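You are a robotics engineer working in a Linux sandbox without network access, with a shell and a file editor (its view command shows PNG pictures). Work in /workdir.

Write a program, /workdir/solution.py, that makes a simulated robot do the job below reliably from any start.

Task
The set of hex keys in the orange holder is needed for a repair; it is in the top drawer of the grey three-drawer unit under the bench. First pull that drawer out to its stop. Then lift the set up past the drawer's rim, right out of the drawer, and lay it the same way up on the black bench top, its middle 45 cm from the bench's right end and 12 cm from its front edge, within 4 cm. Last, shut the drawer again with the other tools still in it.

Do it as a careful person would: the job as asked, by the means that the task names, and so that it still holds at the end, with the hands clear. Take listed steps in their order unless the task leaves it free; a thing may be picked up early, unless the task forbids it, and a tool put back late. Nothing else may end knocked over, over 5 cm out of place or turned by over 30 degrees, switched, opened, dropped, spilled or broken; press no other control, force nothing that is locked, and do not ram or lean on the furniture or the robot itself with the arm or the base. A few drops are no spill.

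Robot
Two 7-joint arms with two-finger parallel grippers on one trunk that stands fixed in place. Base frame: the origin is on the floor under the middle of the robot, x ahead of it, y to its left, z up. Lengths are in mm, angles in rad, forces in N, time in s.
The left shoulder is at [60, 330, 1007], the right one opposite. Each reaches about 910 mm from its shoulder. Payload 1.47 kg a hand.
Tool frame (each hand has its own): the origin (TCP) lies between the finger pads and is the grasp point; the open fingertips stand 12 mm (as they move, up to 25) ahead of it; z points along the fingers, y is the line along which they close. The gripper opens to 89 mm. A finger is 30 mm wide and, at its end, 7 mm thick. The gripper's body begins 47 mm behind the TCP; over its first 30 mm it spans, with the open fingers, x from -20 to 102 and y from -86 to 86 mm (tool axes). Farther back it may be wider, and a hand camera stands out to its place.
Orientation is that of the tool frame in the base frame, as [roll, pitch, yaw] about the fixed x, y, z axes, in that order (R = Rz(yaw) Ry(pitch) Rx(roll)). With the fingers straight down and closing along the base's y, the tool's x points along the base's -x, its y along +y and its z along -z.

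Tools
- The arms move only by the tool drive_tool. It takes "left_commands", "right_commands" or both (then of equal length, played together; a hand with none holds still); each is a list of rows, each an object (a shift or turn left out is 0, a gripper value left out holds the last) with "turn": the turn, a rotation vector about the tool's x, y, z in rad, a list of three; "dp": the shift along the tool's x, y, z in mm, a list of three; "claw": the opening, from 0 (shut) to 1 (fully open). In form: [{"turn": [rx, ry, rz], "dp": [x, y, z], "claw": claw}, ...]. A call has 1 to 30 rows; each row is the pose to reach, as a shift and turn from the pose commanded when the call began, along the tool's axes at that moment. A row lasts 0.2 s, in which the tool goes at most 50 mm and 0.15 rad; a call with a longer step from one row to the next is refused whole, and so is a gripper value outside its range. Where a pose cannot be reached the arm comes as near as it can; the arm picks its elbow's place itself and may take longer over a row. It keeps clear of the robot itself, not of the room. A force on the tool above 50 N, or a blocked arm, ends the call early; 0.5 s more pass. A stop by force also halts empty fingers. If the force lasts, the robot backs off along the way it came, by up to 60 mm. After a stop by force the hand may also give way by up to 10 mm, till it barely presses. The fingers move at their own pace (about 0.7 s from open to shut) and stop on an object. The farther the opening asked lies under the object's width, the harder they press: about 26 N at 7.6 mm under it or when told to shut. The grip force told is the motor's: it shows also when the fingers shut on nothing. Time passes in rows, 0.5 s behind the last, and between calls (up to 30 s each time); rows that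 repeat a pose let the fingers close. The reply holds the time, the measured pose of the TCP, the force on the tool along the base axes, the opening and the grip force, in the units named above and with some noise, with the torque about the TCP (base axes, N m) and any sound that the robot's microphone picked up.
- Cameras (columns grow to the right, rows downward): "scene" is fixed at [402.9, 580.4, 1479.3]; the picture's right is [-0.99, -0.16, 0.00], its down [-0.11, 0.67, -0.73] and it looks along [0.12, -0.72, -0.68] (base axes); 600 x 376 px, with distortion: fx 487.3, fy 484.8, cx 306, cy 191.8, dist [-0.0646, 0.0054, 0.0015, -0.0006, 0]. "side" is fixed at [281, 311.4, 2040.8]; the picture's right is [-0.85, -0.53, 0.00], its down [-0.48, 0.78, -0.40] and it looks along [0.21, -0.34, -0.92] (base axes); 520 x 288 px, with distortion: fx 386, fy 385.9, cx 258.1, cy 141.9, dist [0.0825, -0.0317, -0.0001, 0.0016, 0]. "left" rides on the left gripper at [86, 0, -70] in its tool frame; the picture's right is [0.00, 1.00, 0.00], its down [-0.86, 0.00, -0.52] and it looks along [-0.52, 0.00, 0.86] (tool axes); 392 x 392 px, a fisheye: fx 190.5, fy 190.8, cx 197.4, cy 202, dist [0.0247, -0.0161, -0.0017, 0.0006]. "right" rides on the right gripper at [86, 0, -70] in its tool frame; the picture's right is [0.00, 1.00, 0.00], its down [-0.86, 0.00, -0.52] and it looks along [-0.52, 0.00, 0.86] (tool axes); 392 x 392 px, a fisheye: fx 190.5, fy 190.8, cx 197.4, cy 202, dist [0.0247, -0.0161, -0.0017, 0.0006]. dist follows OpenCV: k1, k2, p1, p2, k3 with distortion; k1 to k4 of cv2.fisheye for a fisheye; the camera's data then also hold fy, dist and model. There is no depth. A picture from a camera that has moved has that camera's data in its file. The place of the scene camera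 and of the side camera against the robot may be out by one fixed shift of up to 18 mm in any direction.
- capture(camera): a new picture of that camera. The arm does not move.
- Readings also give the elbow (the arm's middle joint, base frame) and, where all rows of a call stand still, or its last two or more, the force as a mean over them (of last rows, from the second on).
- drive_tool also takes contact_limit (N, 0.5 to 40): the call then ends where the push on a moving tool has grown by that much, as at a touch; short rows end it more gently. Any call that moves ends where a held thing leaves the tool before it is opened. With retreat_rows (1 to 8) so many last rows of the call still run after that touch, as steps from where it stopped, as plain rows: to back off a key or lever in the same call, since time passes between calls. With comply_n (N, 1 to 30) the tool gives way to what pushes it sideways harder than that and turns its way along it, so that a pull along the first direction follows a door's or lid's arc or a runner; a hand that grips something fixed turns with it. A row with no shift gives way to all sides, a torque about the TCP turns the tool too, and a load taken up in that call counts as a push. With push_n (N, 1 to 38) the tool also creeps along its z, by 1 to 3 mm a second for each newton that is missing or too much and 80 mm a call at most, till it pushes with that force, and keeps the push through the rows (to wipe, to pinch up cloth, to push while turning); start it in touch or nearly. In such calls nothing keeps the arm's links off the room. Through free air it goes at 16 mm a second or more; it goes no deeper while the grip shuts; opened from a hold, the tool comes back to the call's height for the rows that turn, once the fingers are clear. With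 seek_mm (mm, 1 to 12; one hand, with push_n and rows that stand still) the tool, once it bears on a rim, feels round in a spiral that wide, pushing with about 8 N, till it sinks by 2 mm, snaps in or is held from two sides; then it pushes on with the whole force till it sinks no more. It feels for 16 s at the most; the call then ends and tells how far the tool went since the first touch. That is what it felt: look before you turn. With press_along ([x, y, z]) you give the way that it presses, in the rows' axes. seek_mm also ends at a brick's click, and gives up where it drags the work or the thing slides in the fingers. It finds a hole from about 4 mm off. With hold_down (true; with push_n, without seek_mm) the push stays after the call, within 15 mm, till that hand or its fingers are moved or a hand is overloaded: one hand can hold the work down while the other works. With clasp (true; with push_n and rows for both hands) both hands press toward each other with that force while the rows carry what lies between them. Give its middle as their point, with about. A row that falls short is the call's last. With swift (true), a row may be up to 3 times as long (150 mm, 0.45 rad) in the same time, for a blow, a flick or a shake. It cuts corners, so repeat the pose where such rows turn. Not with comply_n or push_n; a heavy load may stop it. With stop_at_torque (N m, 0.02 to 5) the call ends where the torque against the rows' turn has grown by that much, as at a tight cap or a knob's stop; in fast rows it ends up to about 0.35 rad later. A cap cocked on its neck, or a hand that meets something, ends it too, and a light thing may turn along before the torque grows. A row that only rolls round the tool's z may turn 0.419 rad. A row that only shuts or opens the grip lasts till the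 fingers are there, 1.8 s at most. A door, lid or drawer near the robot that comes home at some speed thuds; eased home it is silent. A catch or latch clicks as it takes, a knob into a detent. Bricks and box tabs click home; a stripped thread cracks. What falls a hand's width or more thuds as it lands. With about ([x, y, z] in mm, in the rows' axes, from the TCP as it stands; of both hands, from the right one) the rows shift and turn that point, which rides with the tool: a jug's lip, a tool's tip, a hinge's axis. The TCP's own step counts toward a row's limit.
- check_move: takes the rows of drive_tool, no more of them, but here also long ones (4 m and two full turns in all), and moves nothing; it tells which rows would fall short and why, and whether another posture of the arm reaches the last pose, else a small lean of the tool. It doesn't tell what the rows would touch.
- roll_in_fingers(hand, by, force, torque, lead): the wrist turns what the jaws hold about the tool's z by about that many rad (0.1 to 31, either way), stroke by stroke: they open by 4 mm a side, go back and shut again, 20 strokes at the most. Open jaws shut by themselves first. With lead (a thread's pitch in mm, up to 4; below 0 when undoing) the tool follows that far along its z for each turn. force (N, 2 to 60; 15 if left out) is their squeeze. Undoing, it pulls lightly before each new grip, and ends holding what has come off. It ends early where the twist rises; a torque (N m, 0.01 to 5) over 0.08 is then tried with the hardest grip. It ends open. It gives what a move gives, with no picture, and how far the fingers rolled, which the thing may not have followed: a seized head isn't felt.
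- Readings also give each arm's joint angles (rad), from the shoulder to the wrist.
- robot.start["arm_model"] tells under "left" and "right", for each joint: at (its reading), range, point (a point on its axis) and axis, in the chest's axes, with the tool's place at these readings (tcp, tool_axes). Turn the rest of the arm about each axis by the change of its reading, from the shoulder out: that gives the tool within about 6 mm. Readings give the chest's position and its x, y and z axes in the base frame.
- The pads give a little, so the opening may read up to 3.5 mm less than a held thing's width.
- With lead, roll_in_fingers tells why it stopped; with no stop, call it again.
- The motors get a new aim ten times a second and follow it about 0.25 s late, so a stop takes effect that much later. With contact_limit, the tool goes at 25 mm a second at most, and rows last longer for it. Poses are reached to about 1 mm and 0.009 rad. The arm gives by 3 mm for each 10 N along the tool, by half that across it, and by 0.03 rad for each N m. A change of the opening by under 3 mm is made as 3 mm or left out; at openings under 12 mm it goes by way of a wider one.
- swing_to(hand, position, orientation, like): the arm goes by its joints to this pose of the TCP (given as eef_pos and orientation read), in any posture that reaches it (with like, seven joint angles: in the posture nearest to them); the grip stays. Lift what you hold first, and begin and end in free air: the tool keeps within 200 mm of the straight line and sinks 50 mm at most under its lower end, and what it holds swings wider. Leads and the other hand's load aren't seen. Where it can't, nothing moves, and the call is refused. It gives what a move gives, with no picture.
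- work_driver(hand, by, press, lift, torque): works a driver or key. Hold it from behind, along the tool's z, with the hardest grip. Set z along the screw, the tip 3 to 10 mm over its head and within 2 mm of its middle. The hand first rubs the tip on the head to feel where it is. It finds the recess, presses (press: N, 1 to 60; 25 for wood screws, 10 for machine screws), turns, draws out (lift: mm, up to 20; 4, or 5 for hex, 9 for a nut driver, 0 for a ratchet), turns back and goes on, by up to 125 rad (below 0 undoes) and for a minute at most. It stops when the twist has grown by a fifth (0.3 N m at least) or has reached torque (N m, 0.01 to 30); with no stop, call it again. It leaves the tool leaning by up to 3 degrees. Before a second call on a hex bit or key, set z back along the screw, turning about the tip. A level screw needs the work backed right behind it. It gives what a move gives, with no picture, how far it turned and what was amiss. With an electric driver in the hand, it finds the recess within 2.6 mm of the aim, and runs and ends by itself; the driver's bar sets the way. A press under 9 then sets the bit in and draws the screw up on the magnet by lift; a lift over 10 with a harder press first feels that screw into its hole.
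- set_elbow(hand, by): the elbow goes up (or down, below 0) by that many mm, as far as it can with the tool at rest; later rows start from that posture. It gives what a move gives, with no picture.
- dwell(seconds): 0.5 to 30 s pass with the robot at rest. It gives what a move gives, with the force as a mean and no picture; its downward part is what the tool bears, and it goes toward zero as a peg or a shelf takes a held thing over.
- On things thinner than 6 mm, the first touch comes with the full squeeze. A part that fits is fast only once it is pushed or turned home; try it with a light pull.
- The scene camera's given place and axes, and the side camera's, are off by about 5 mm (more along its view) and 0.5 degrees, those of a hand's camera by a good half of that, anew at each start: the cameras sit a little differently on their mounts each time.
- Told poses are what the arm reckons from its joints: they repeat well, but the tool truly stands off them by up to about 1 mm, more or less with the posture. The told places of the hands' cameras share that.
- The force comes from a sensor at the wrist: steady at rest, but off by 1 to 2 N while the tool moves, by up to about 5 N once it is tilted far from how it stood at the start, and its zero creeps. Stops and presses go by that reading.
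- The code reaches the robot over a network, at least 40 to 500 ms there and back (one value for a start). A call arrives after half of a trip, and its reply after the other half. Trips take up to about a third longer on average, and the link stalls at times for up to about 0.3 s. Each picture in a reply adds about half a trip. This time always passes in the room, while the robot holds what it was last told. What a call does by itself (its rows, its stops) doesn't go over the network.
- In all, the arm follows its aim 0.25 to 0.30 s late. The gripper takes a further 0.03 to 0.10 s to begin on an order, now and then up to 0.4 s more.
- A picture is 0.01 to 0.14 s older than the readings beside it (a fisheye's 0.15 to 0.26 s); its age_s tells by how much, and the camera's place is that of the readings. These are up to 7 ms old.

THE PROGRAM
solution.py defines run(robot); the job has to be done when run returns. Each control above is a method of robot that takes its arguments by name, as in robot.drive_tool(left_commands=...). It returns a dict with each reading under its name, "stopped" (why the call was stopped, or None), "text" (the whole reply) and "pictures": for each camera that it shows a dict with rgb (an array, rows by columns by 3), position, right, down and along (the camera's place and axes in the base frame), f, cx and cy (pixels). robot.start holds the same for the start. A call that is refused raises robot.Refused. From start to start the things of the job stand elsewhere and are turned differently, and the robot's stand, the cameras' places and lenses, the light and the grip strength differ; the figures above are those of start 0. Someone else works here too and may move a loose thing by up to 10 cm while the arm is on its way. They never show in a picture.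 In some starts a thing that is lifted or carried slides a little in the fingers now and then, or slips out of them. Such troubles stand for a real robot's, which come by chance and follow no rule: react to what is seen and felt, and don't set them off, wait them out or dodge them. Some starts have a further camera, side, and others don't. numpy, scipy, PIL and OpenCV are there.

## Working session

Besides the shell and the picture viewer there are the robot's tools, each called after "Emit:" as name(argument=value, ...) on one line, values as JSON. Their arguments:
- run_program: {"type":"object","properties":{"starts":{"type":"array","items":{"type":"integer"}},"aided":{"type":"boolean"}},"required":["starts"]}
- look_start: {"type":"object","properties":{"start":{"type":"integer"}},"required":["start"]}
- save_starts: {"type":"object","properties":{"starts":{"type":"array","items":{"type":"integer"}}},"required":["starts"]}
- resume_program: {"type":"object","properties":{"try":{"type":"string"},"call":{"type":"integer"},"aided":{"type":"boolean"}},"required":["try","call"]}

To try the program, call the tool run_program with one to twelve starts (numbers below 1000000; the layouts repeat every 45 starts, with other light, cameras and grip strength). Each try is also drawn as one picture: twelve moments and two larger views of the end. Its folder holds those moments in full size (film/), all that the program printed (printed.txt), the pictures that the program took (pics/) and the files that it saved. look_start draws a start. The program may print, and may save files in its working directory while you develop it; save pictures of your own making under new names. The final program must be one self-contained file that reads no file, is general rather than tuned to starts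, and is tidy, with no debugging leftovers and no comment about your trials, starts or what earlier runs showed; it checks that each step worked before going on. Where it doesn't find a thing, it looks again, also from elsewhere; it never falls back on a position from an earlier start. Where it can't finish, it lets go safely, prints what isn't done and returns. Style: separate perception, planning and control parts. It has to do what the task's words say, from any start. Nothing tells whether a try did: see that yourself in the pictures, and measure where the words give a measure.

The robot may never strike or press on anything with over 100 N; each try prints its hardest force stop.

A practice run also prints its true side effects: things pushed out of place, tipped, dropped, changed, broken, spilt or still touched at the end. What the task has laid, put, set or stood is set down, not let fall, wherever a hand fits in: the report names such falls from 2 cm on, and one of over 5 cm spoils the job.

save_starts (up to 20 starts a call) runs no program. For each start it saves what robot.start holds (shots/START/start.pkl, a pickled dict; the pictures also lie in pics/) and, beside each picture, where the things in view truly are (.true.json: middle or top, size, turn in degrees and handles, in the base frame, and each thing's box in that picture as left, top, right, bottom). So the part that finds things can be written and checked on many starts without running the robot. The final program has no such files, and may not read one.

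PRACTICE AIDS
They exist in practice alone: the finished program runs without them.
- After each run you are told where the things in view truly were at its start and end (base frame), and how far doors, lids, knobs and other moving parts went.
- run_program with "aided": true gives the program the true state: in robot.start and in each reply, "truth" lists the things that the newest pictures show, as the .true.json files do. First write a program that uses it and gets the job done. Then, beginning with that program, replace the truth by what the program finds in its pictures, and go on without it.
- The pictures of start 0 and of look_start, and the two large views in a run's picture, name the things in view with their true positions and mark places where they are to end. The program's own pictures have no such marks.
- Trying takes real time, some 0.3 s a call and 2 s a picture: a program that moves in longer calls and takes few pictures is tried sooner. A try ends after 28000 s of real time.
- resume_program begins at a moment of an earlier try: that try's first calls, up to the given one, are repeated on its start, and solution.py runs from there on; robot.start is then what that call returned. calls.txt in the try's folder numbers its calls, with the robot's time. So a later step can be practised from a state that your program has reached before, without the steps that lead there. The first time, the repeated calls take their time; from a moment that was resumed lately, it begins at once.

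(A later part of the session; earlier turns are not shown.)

View /workdir/tmp/m1.png

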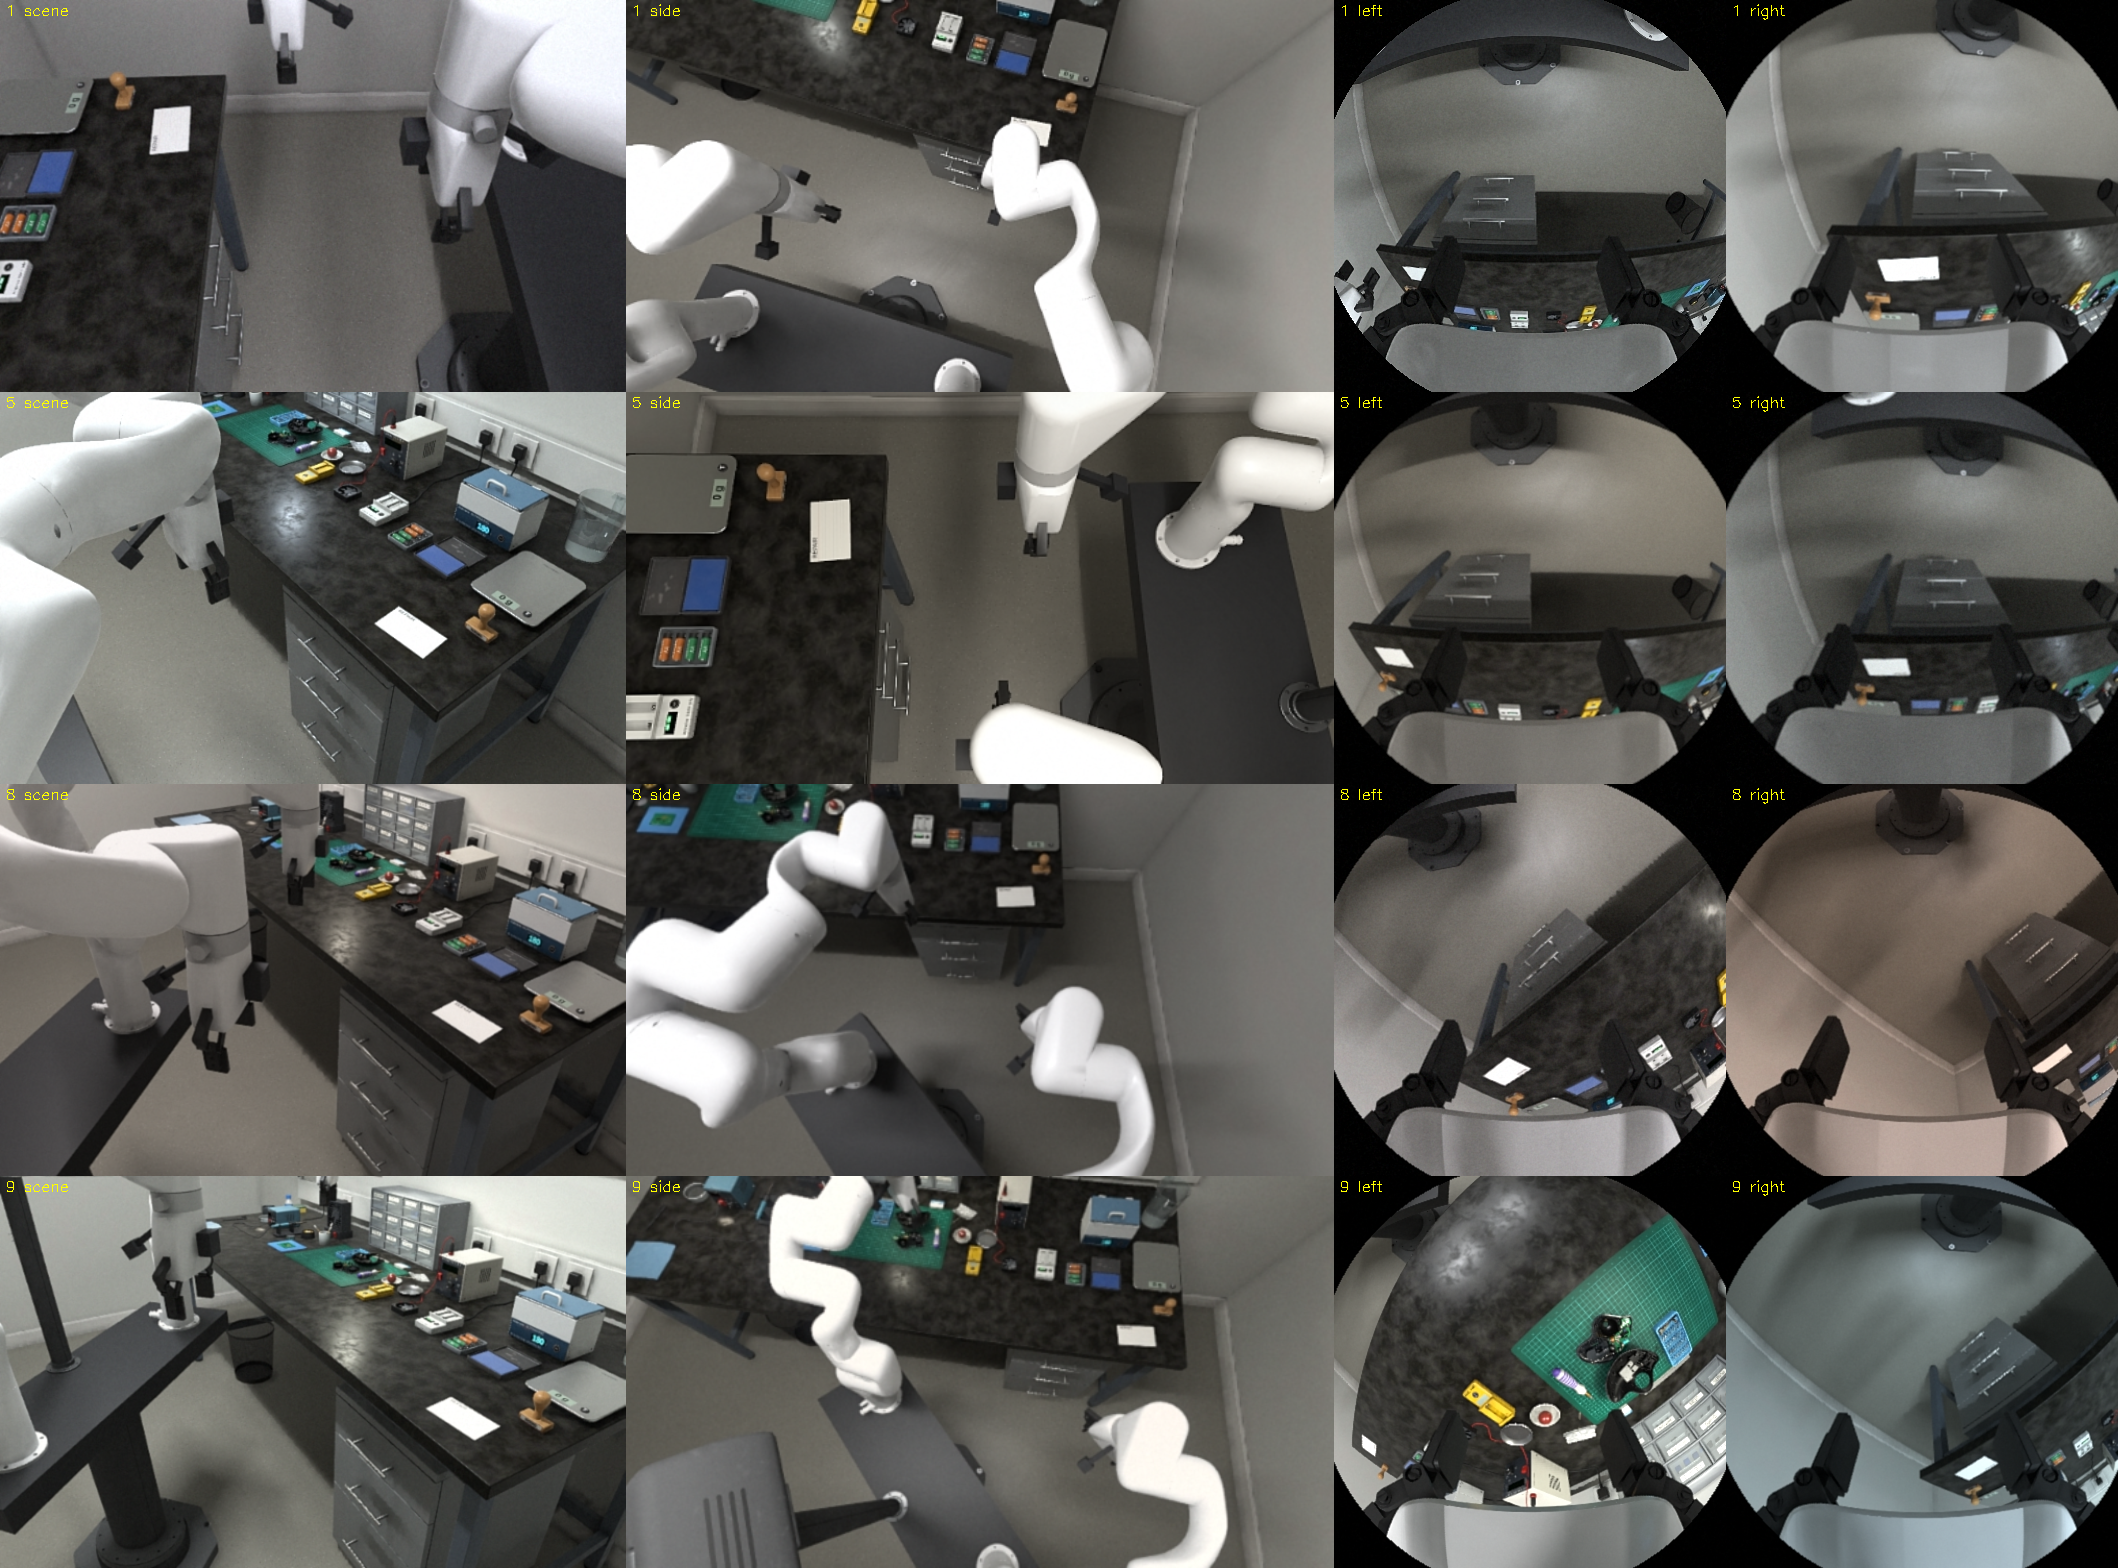

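View /workdir/tmp/m2.png

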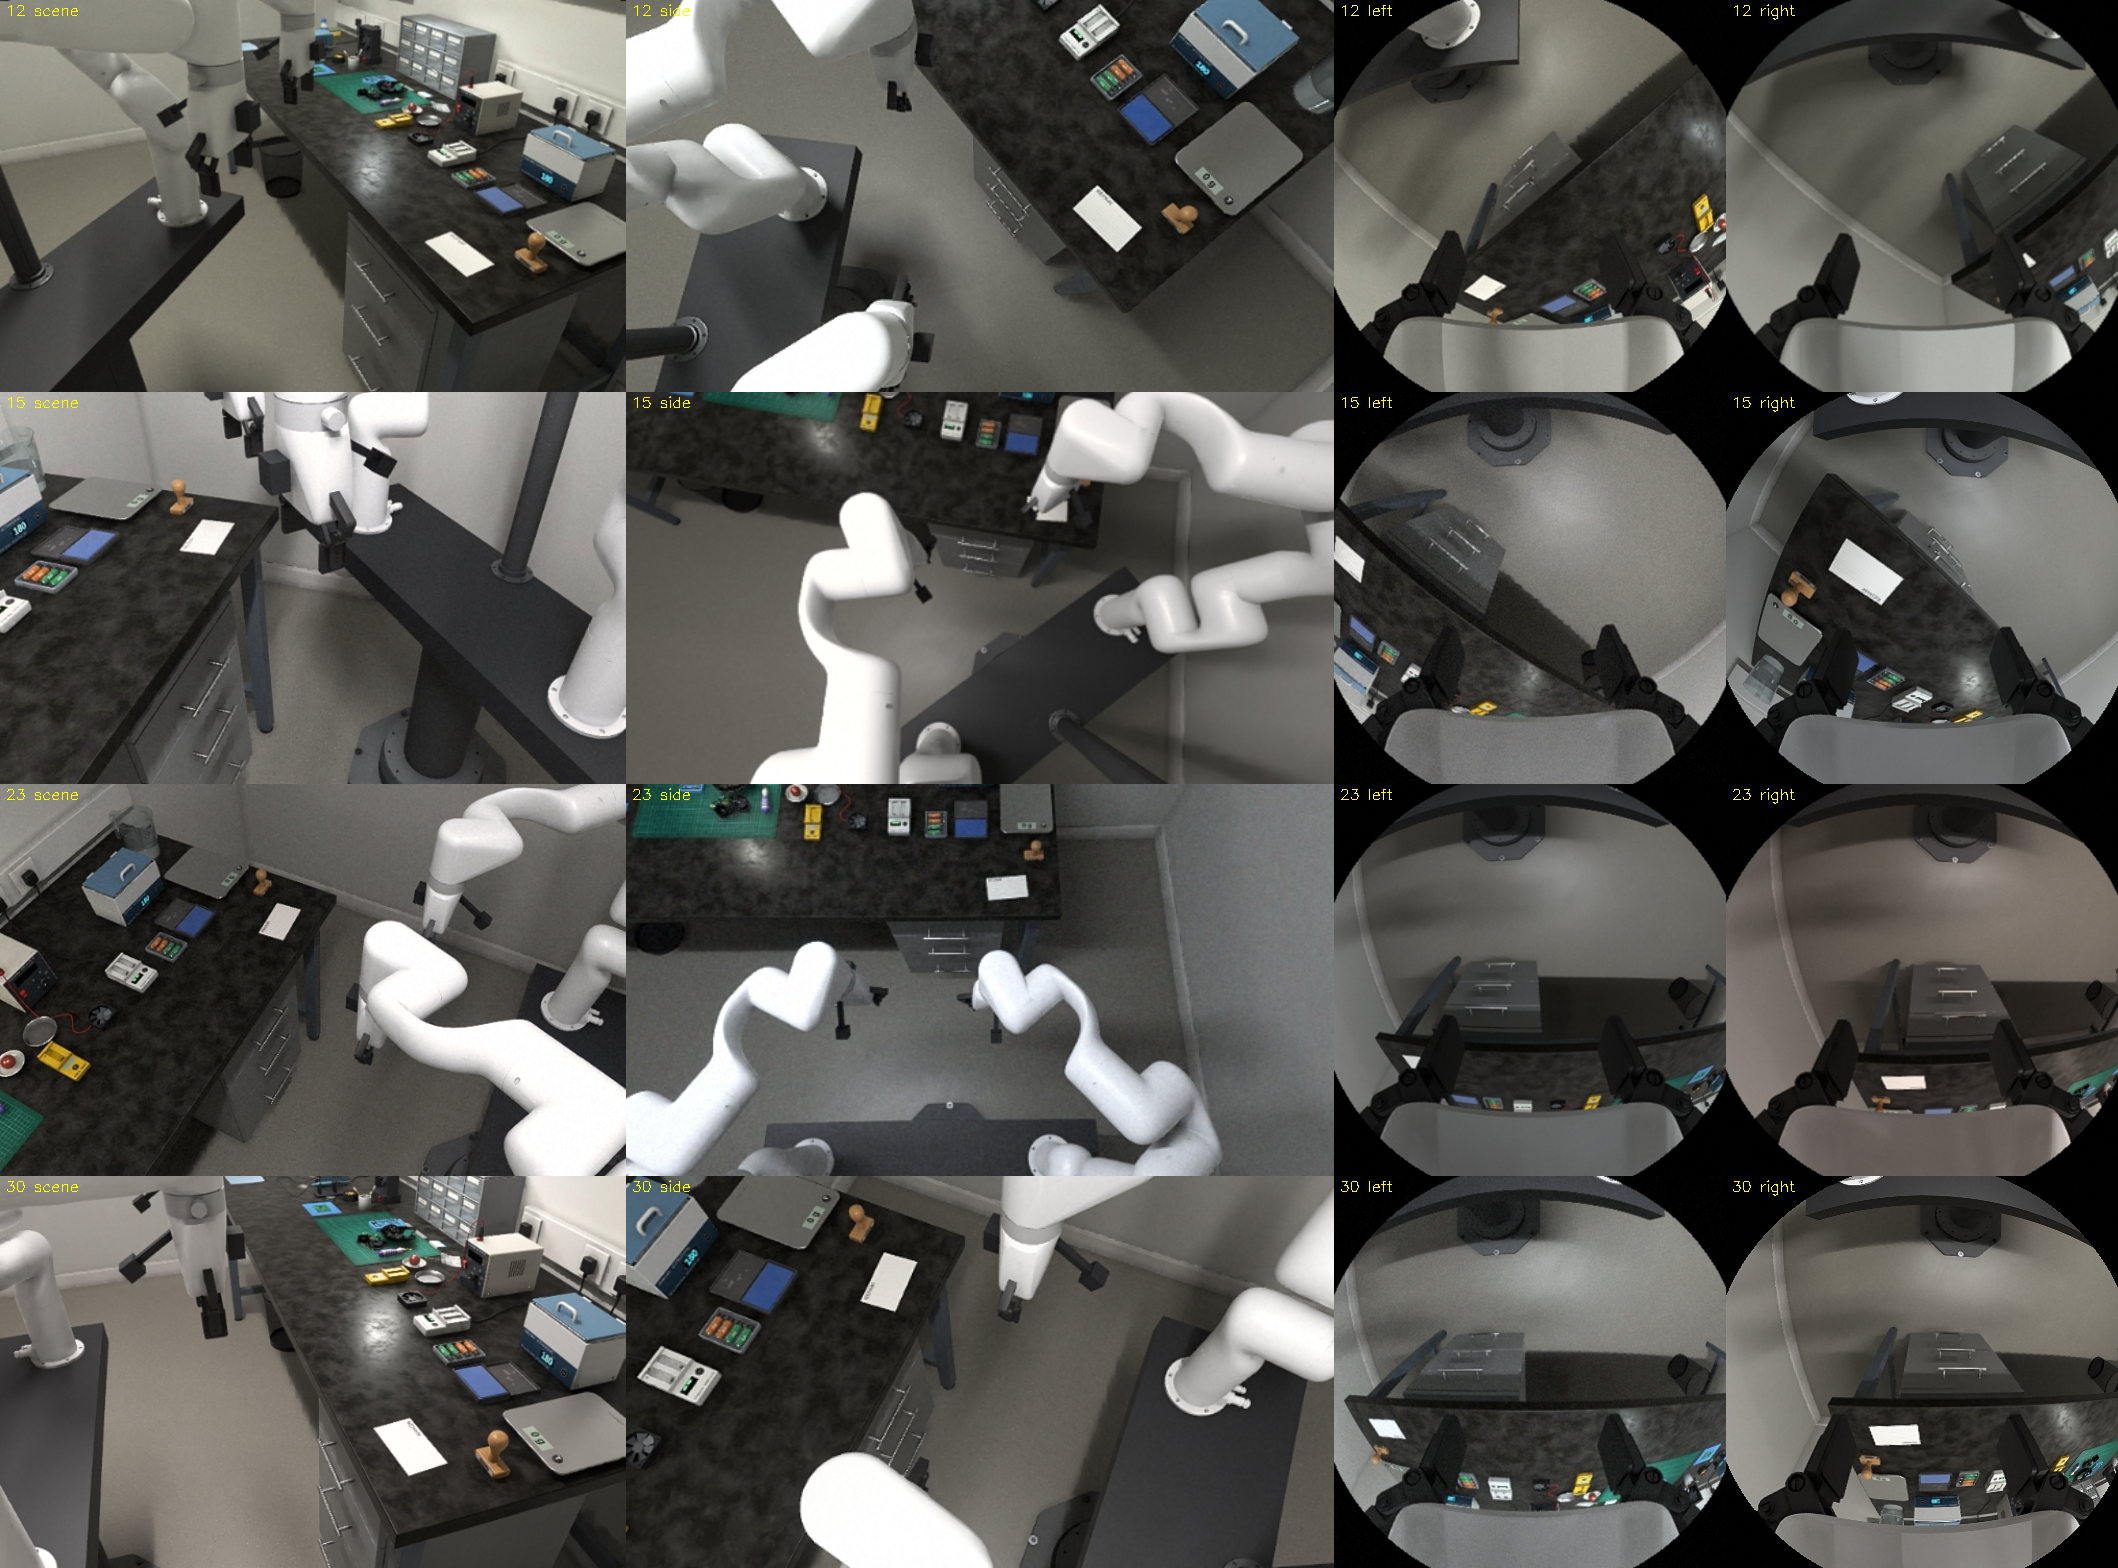

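```bash
cd /workdir; cat > solution.py <<'E'
import numpy as np, pickle
from scipy.spatial.transform import Rotation as Rot

def pose(r, h):
    return np.array(r[h+'_eef_pos']), Rot.from_euler('xyz', r[h+'_orientation']).as_matrix()

def run(robot):
    s = robot.start
    print([m for m in dir(robot) if not m.startswith('_')])
    print(s.get('truth'))
    r = robot.drive_tool(right_commands=[{"dp":[0,0,40]},{"dp":[0,0,80]}])
    print(r['text']); print({k:v for k,v in r.items() if k not in('text','pictures')}); print(list(r['pictures']))
    r = robot.check_move(right_commands=[{"dp":[-100,0,40]},{"dp":[-600,0,80]}])
    print(r)
    r = robot.check_move(right_commands=[{"dp":[100,0,40]},{"dp":[300,100,400]}])
    print(r)
    r = robot.check_move(right_commands=[{"dp":[0,100,200]}])
    print(r)
    r = robot.capture(camera='right')
    print(r['text']); print(list(r), list(r['pictures']))
    def tilt(deg, roll):
        # tool z tilted forward by deg from straight down
        R0 = np.diag([-1.,1,-1])
        return (Rot.from_euler('y', -np.radians(deg)) * Rot.from_matrix(R0) * Rot.from_euler('z', np.radians(roll)))
    shots=[]
    for p,t,ro in [([500,-200,800],20,0),([560,-100,680],40,0),([600,-70,620],50,0),([600,-200,620],50,0),([640,-70,640],50,90),([500,-200,900],0,0)]:
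        try:
            r = robot.swing_to(hand='right', position=p, orientation=list(tilt(t,ro).as_euler('xyz')))
            print(r['text'])
        except robot.Refused as e:
            print('refused', e)
        c = robot.capture(camera='right'); shots.append(c)
        c = robot.capture(camera='scene'); shots.append(c)
    pickle.dump(shots, open('shots.pkl','wb'))
E
```

```text
(no output)
```

Emit:
run_program(starts=[0], aided=true)

```text
start 0: the program ran to its end; ended at 15 s after 23 calls; force stops 0; side effects: none; picture: runs/003_start0/film.png
truly, at the start (base frame, mm): top drawer unit drawer middle [981.0, -70.0, 554.0], slid to 0.0 (shut 0.0, open 455.0); right bench end top [870.0, -200.0, 800.0], turned -90.0 degrees
truly, at the end (base frame, mm): top drawer unit drawer middle [981.0, -70.0, 554.0], slid to 0.0 (shut 0.0, open 455.0); right bench end top [870.0, -200.0, 800.0], turned -90.0 degrees; repair ticket middle [820.0, -280.0, 800.0], turned -85.0 degrees
truly, parts that move: top drawer unit drawer slides from 0 (shut) to 455 (open) mm: 0 at the start, 0 to 0 on the way, 0 at the end; middle drawer unit drawer slides from 0 (shut) to 455 (open) mm: 0 at the start, 0 to 0 on the way, 0 at the end
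ight_contact_force: [0.6, -0.1, -0.4]
right_ft_torque: [0.01, 0.01, 0.03]
right_opening: 88.8
right_gripper_force: 0.0
right_joint angles: [1.278, 1.391, -0.689, 1.972, 0.281, -0.525, -2.155]
right_elbow: [177.0, -57.0, 1020.0]
chest position: [-0.1, 0.2, 1007.1]
chest axes: [[1.0, 0.0, 0.0], [0.0, 1.0, -0.0001], [0.0, 0.0001, 1.0]]
time: 8.8
left_eef_pos: [428.5, 175.3, 1030.0]
left_orientation: [-3.141, 0.0, -3.142]
left_contact_force: [0.0, 0.1, -0.1]
left_ft_torque: [-0.02, 0.0, 0.0]
left_opening: 88.8
left_gripper_force: 0.1
left_joint angles: [0.686, -0.278, -0.255, 2.136, -0.072, 1.274, -2.681]
left_elbow: [44.1, 359.9, 1303.0]
right_eef_pos: [600.5, -198.9, 619.9]
right_orientation: [3.141, 0.873, -3.138]
right_contact_force: [0.3, -0.1, 0.0]
right_ft_torque: [0.01, 0.02, 0.02]
right_opening: 88.8
right_gripper_force: 0.0
right_joint angles: [1.061, 1.422, -0.73, 2.136, 0.049, -0.846, -2.073]
right_elbow: [235.0, -89.1, 1011.9]
chest position: [-0.1, 0.1, 1007.1]
chest axes: [[1.0, 0.0, 0.0], [0.0, 1.0, 0.0], [0.0, 0.0, 1.0]]
time: 11.4
left_eef_pos: [428.5, 175.2, 1030.0]
left_orientation: [-3.141, 0.0, -3.142]
left_contact_force: [-0.1, 0.2, -0.1]
left_ft_torque: [-0.03, -0.01, -0.01]
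left_opening: 88.8
left_gripper_force: 0.0
left_joint angles: [0.686, -0.278, -0.255, 2.136, -0.072, 1.274, -2.681]
left_elbow: [44.1, 359.9, 1303.0]
right_eef_pos: [639.6, -71.1, 639.9]
right_orientation: [2.265, 0.002, 1.571]
right_contact_force: [0.1, -0.1, -0.3]
right_ft_torque: [0.01, -0.03, 0.01]
right_opening: 88.8
right_gripper_force: 0.1
right_joint angles: [0.941, 1.239, -0.34, 1.805, 0.665, -0.572, -1.335]
right_elbow: [246.9, -104.0, 1056.0]
chest position: [-0.1, 0.1, 1007.1]
chest axes: [[1.0, 0.0, 0.0], [0.0, 1.0, 0.0], [0.0, 0.0, 1.0]]
time: 14.4
left_eef_pos: [428.5, 175.2, 1030.0]
left_orientation: [-3.141, 0.0, -3.142]
left_contact_force: [-0.1, 0.1, 0.0]
left_ft_torque: [-0.01, -0.01, -0.01]
left_opening: 88.8
left_gripper_force: 0.1
left_joint angles: [0.686, -0.276, -0.255, 2.136, -0.072, 1.274, -2.681]
left_elbow: [44.1, 359.9, 1303.0]
right_eef_pos: [500.0, -200.6, 899.4]
right_orientation: [-3.138, -0.002, 3.138]
right_contact_force: [-0.4, 0.1, -0.3]
right_ft_torque: [0.0, -0.04, 0.0]
right_opening: 88.8
right_gripper_force: 0.0
right_joint angles: [-0.89, 0.126, 1.201, 2.19, -0.152, 0.915, -2.738]
right_elbow: [133.1, -341.8, 1295.0]
chest position: [-0.1, 0.1, 1007.1]
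chest axes: [[1.0, -0.0001, 0.0], [0.0001, 1.0, 0.0], [0.0, 0.0, 1.0]]
```

```bash
cd /workdir; ls -R runs/003_start0 | head -70; head -c 7000 runs/003_start0/printed.txt; cat runs/003_start0/calls.txt | cut -c1-200
```

```text
runs/003_start0:
calls.txt
film
film.png
pics
printed.txt
shots.pkl
solution.py

runs/003_start0/film:
00_0s.png
01_3s.png
02_3s.png
03_5s.png
04_7s.png
05_7s.png
06_9s.png
07_9s.png
08_12s.png
09_15s.png
10_15s.png
11_15s.png

runs/003_start0/pics:
000_left.json
000_left.png
000_right.json
000_right.png
000_scene.json
000_scene.png
000_side.json
000_side.png
005_right.json
005_right.png
007_right.json
007_right.png
008_scene.json
008_scene.png
010_right.json
010_right.png
011_scene.json
011_scene.png
013_right.json
013_right.png
014_scene.json
014_scene.png
016_right.json
016_right.png
017_scene.json
017_scene.png
019_right.json
019_right.png
020_scene.json
020_scene.png
022_right.json
022_right.png
023_scene.json
023_scene.png
['Refused', 'start']
[{'name': 'top drawer unit drawer', 'centre': [981.0, -70.0, 554.0], 'handles': [[742.0, -70.0, 570.0]], 'moves': 'slides', 'axis': [-1.0, 0.0, 0.0], 'now': 0.0, 'shut_open': [0.0, 455.0]}, {'name': 'right bench end', 'top': [870.0, -200.0, 800.0], 'size': [400.0, 220.0], 'yaw': -90.0}]
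time: 1.0
left_eef_pos: [428.5, 175.2, 1030.1]
left_orientation: [-3.141, 0.0, -3.142]
left_contact_force: [0.0, -0.1, 0.0]
left_ft_torque: [0.01, 0.0, 0.0]
left_opening: 88.8
left_gripper_force: 0.1
left_joint angles: [0.686, -0.278, -0.255, 2.136, -0.072, 1.274, -2.681]
left_elbow: [44.1, 359.9, 1303.0]
right_eef_pos: [407.4, -219.5, 985.3]
right_orientation: [-3.14, -0.002, 3.14]
right_contact_force: [0.1, 0.0, 0.2]
right_ft_torque: [0.0, 0.01, 0.01]
right_opening: 88.8
right_gripper_force: 0.0
right_joint angles: [1.34, -0.602, -0.862, 2.327, -0.468, 1.272, -2.416]
right_elbow: [67.0, -473.0, 1267.9]
right joints allow a turn about the tool's z of: [5.934, -1.222]
chest position: [-0.1, -0.0, 1007.1]
chest axes: [[1.0, 0.0, 0.0], [0.0, 1.0, 0.0001], [0.0, -0.0001, 1.0]]
{'stopped': None, 'time': 1.0, 'left_eef_pos': [428.5, 175.2, 1030.1], 'left_orientation': [-3.141, 0.0, -3.142], 'left_contact_force': [0.0, -0.1, 0.0], 'left_ft_torque': [0.01, 0.0, 0.0], 'left_opening': 88.8, 'left_gripper_force': 0.1, 'left_joint angles': [0.686, -0.278, -0.255, 2.136, -0.072, 1.274, -2.681], 'left_elbow': [44.1, 359.9, 1303.0], 'right_eef_pos': [407.4, -219.5, 985.3], 'right_orientation': [-3.14, -0.002, 3.14], 'right_contact_force': [0.1, 0.0, 0.2], 'right_ft_torque': [0.0, 0.01, 0.01], 'right_opening': 88.8, 'right_gripper_force': 0.0, 'right_joint angles': [1.34, -0.602, -0.862, 2.327, -0.468, 1.272, -2.416], 'right_elbow': [67.0, -473.0, 1267.9], "right joints allow a turn about the tool's z of": [5.934, -1.222], 'chest position': [-0.1, -0.0, 1007.1], 'chest axes': [[1.0, 0.0, 0.0], [0.0, 1.0, 0.0001], [0.0, -0.0001, 1.0]], 'truth': [{'name': 'top drawer unit drawer', 'centre': [981.0, -70.0, 554.0], 'handles': [[742.0, -70.0, 570.0]], 'moves': 'slides', 'axis': [-1.0, 0.0,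 0.0], 'now': 0.0, 'shut_open': [0.0, 455.0]}, {'name': 'right bench end', 'top': [870.0, -200.0, 800.0], 'size': [400.0, 220.0], 'yaw': -90.0}]}
[]
{'stopped': None, 'text': 'right hand would fall short: row 2 (row 2: joint 1 at its end (1 is at the shoulder); short by 257.0 mm and 0.0 rad; no clear posture reaches the last pose from here)', 'right hand would fall short': 'row 2 (row 2: joint 1 at its end (1 is at the shoulder); short by 257.0 mm and 0.0 rad; no clear posture reaches the last pose from here)', 'truth': [{'name': 'top drawer unit drawer', 'centre': [981.0, -70.0, 554.0], 'handles': [[742.0, -70.0, 570.0]], 'moves': 'slides', 'axis': [-1.0, 0.0, 0.0], 'now': 0.0, 'shut_open': [0.0, 455.0]}, {'name': 'right bench end', 'top': [870.0, -200.0, 800.0], 'size': [400.0, 220.0], 'yaw': -90.0}], 'pictures': {}}
{'stopped': None, 'text': "right hand would fall short: row 2 (row 2: the arm can't take that pose from this posture; short by 152.0 mm and 0.0 rad; no clear posture reaches the last pose from here)", 'right hand would fall short': "row 2 (row 2: the arm can't take that pose from this posture; short by 152.0 mm and 0.0 rad; no clear posture reaches the last pose from here)", 'truth': [{'name': 'top drawer unit drawer', 'centre': [981.0, -70.0, 554.0], 'handles': [[742.0, -70.0, 570.0]], 'moves': 'slides', 'axis': [-1.0, 0.0, 0.0], 'now': 0.0, 'shut_open': [0.0, 455.0]}, {'name': 'right bench end', 'top': [870.0, -200.0, 800.0], 'size': [400.0, 220.0], 'yaw': -90.0}], 'pictures': {}}
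{'stopped': None, 'text': 'every row is in reach', 'every row is in reach': '', 'truth': [{'name': 'top drawer unit drawer', 'centre': [981.0, -70.0, 554.0], 'handles': [[742.0, -70.0, 570.0]], 'moves': 'slides', 'axis': [-1.0, 0.0, 0.0], 'now': 0.0, 'shut_open': [0.0, 455.0]}, {'name': 'right bench end', 'top': [870.0, -200.0, 800.0], 'size': [400.0, 220.0], 'yaw': -90.0}], 'pictures': {}}
taken
['stopped', 'text', 'taken', 'truth', 'pictures'] ['right']
time: 3.3
left_eef_pos: [428.5, 175.4, 1030.0]
left_orientation: [-3.141, 0.0, -3.142]
left_contact_force: [0.2, 0.0, -0.2]
left_ft_torque: [-0.01, 0.01, -0.01]
left_opening: 88.8
left_gripper_force: 0.0
left_joint angles: [0.686, -0.278, -0.255, 2.136, -0.072, 1.274, -2.681]
left_elbow: [44.1, 359.9, 1303.0]
right_eef_pos: [500.2, -200.0, 799.5]
right_orientation: [-3.14, 0.347, 3.14]
right_contact_force: [0.3, -0.3, -0.1]
right_ft_torque: [0.04, 0.04, 0.02]
right_opening: 88.8
right_gripper_force: 0.1
right_joint angles: [0.314, 0.155, -0.072, 2.538, -0.578, 0.136, -2.335]
right_elbow: [153.0, -303.9, 1287.9]
chest position: [0.0, 0.1, 1007.1]
chest axes: [[1.0, 0.0, -0.0001], [0.0, 1.0, 0.0], [0.0001, 0.0, 1.0]]
time: 5.2
left_eef_pos: [428.5, 175.5, 1030.1]
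left_orientation: [-3.141, 0.0, -3.142]
left_contact_force: [0.1, 0.1, 0.0]
left_ft_torque: [-0.02, -0.01, 0.0]
left_opening: 88.8
left_gripper_force: 0.1
left_joint angles: [0.684, -0.278, -0.255, 2.136, -0.072, 1.276, -2.681]
left_elbow: [44.1, 359.9, 1303.0]
right_eef_pos: [560.1, -100.1, 679.7]
right_orientation: [3.138, 0.695, 3.14]
right_contact_force: [1.0, -0.1, -0.3]
right_ft_torque: [-0.02, 0.06, 0.0]
right_opening: 88.8
right_gripper_force: 0.0
right_joint angles: [1.162, 0.965, -0.606, 2.267, 0.087, -0.471, -2.321]
right_elbow: [193.0, -97.9, 1138.0]
chest position: [-0.1, 0.1, 1007.1]
chest axes: [[1.0, 0.0001, 0.0], [-0.0001, 1.0, 0.0], [0.0, 0.0, 1.0]]
time: 6.7
left_eef_pos: [428.5, 175.5, 1030.0]
left_orientation: [-3.141, 0.0, -3.142]
left_contact_force: [-0.1, 0.3, -0.1]
left_ft_torque: [-0.05, -0.03, 0.0]
left_opening: 88.8
left_gripper_force: 0.1
left_joint angles: [0.684, -0.278, -0.255, 2.136, -0.072, 1.274, -2.681]
left_elbow: [44.1, 359.9, 1303.0]
right_eef_pos: [600.2, -69.3, 620.4]
right_orientation: [3.136, 0.874, 3.138]
right_contact_force: [0.6, -0.1, -0.4]
right_ft_torque: [0.01, 0.01, 0.03]
right_opening: 88.8
right_gripper_force: 0.0
right_joint angles: [1.278, 1.391, -0.689, 1.972, 0.281, -0.525, -2.155]
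right_elbow: [177.0, -57.0, 1020.0]
chest position: [-0.1, 0.2, 1007.1]
chest axes: [[1.0, 0.0, 0.0], [0.0, 1.0, -0.0001], [0.0, 0.0001, 1.0]]
time: 8.8
left_eef_pos: [428.5, 175.3, 1030.0]
left_orientation: [-3.141, 0.0, -3.142]
left_contact_force: [0.0, 0.1, -0.1]
left_ft_torque: [-0.02, 0.0, 0.0]
left_opening: 88.8
left_gripper_force: 0.1
left_joint angles: [0.686, -0.278, -0.255, 2.136, -0.072, 1.274, -2.681]
left_elbow: [44.1, 359.9, 1303.0]
right_eef_pos: [600.5, -198.9, 619.9]
right_orientation: [3.141, 0.873, -3.138]
right_contact_force: [0.3, -0.1, 0.0]
right_ft_torque: [0.01, 0.02, 0.02]
right_opening: 88.8
right_gripper_force: 0.0
right_joint angles: [1.061, 1.422, -0.73, 2.136, 0.049, -0.846, -2.073]
right_elbow: [235.0, -89.1, 1011.9]
chest position: [-0.1, 0.1, 1007.1]
chest axes: [[1.0, 0.0, 0.0], [0.0, 1.0, 0.0], [0.0, 0.0, 1.0]]
time: 11.4
left_eef_1 1.0 s drive_tool
2 1.1 s check_move
3 1.1 s check_move
4 1.2 s check_move
5 1.2 s capture
6 3.3 s swing_to
7 3.4 s capture
8 3.4 s capture
9 5.2 s swing_to
10 5.3 s capture
11 5.3 s capture
12 6.7 s swing_to
13 6.7 s capture
14 6.8 s capture
15 8.8 s swing_to
16 8.8 s capture
17 8.9 s capture
18 11.4 s swing_to
19 11.4 s capture
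20 11.5 s capture
21 14.4 s swing_to
22 14.4 s capture
23 14.5 s capture
```

View /workdir/runs/003_start0/film.png

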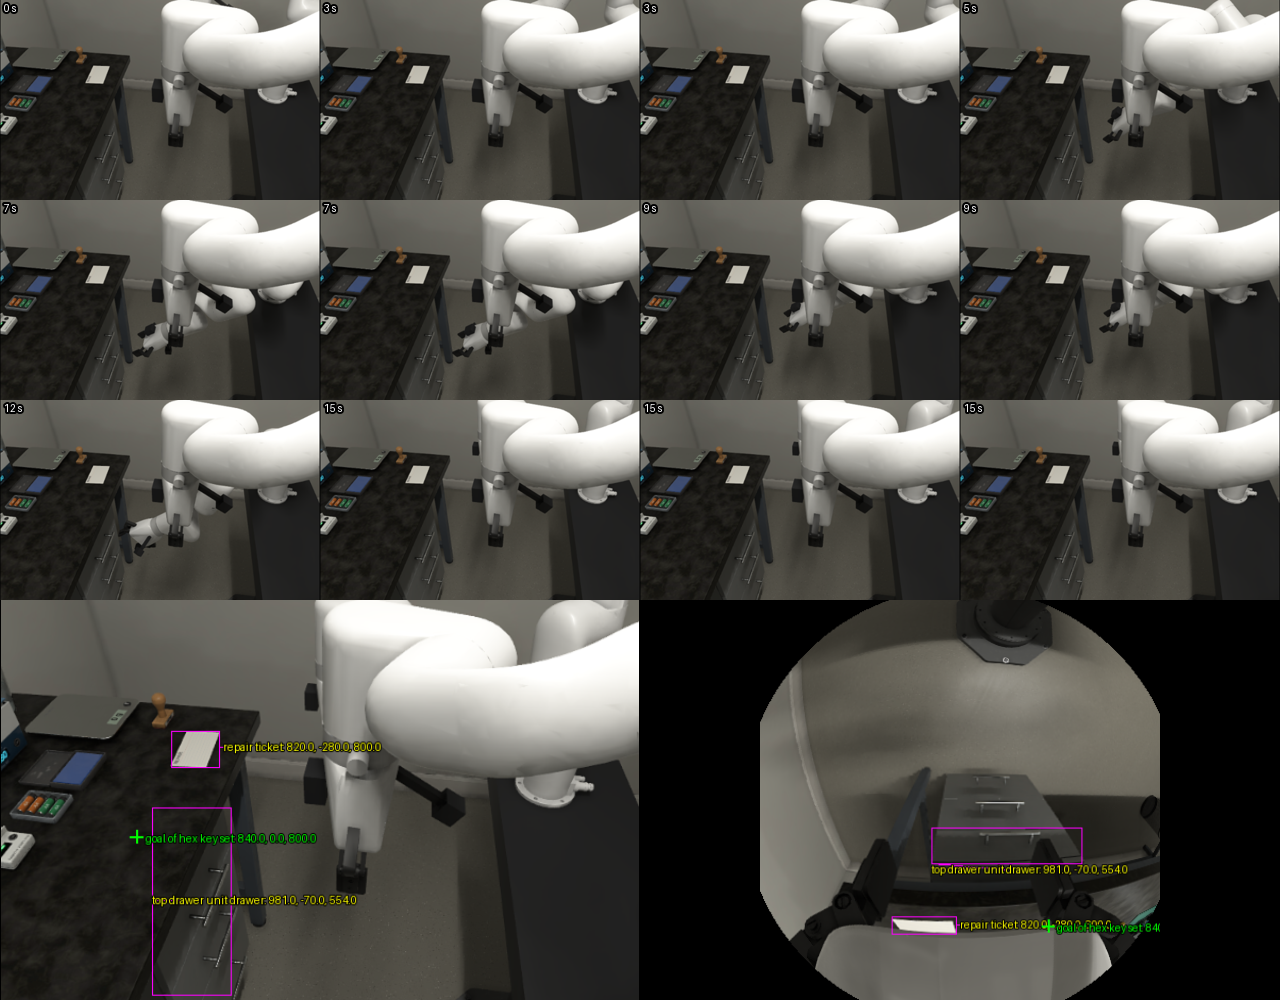

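```bash
cd /workdir; cat > grid.py <<'E'
import sys, cv2, numpy as np, os
def grid(files, out, cols=3, h=600):
    ims=[]
    for f in files:
        im=cv2.imread(f) if isinstance(f,str) else f
        im=cv2.resize(im,None,fx=h/im.shape[0],fy=h/im.shape[0],interpolation=cv2.INTER_CUBIC)
        if isinstance(f,str): cv2.putText(im,'/'.join(f.split('/')[-3::2]),(5,15),0,0.5,(0,255,255),1)
        ims.append(im)
    rows=[np.hstack(ims[i:i+cols]) for i in range(0,len(ims),cols)]
    w=max(r.shape[1] for r in rows)
    cv2.imwrite(out,np.vstack([np.pad(r,((0,0),(0,w-r.shape[1]),(0,0))) for r in rows]))
if __name__=='__main__':
    grid(sys.argv[4:], sys.argv[1], int(sys.argv[2]), int(sys.argv[3]))
E
python3 grid.py tmp/g.png 3 660 runs/003_start0/pics/0{07,10,13,16,19,22}_right.png
```

```text
(no output)
```

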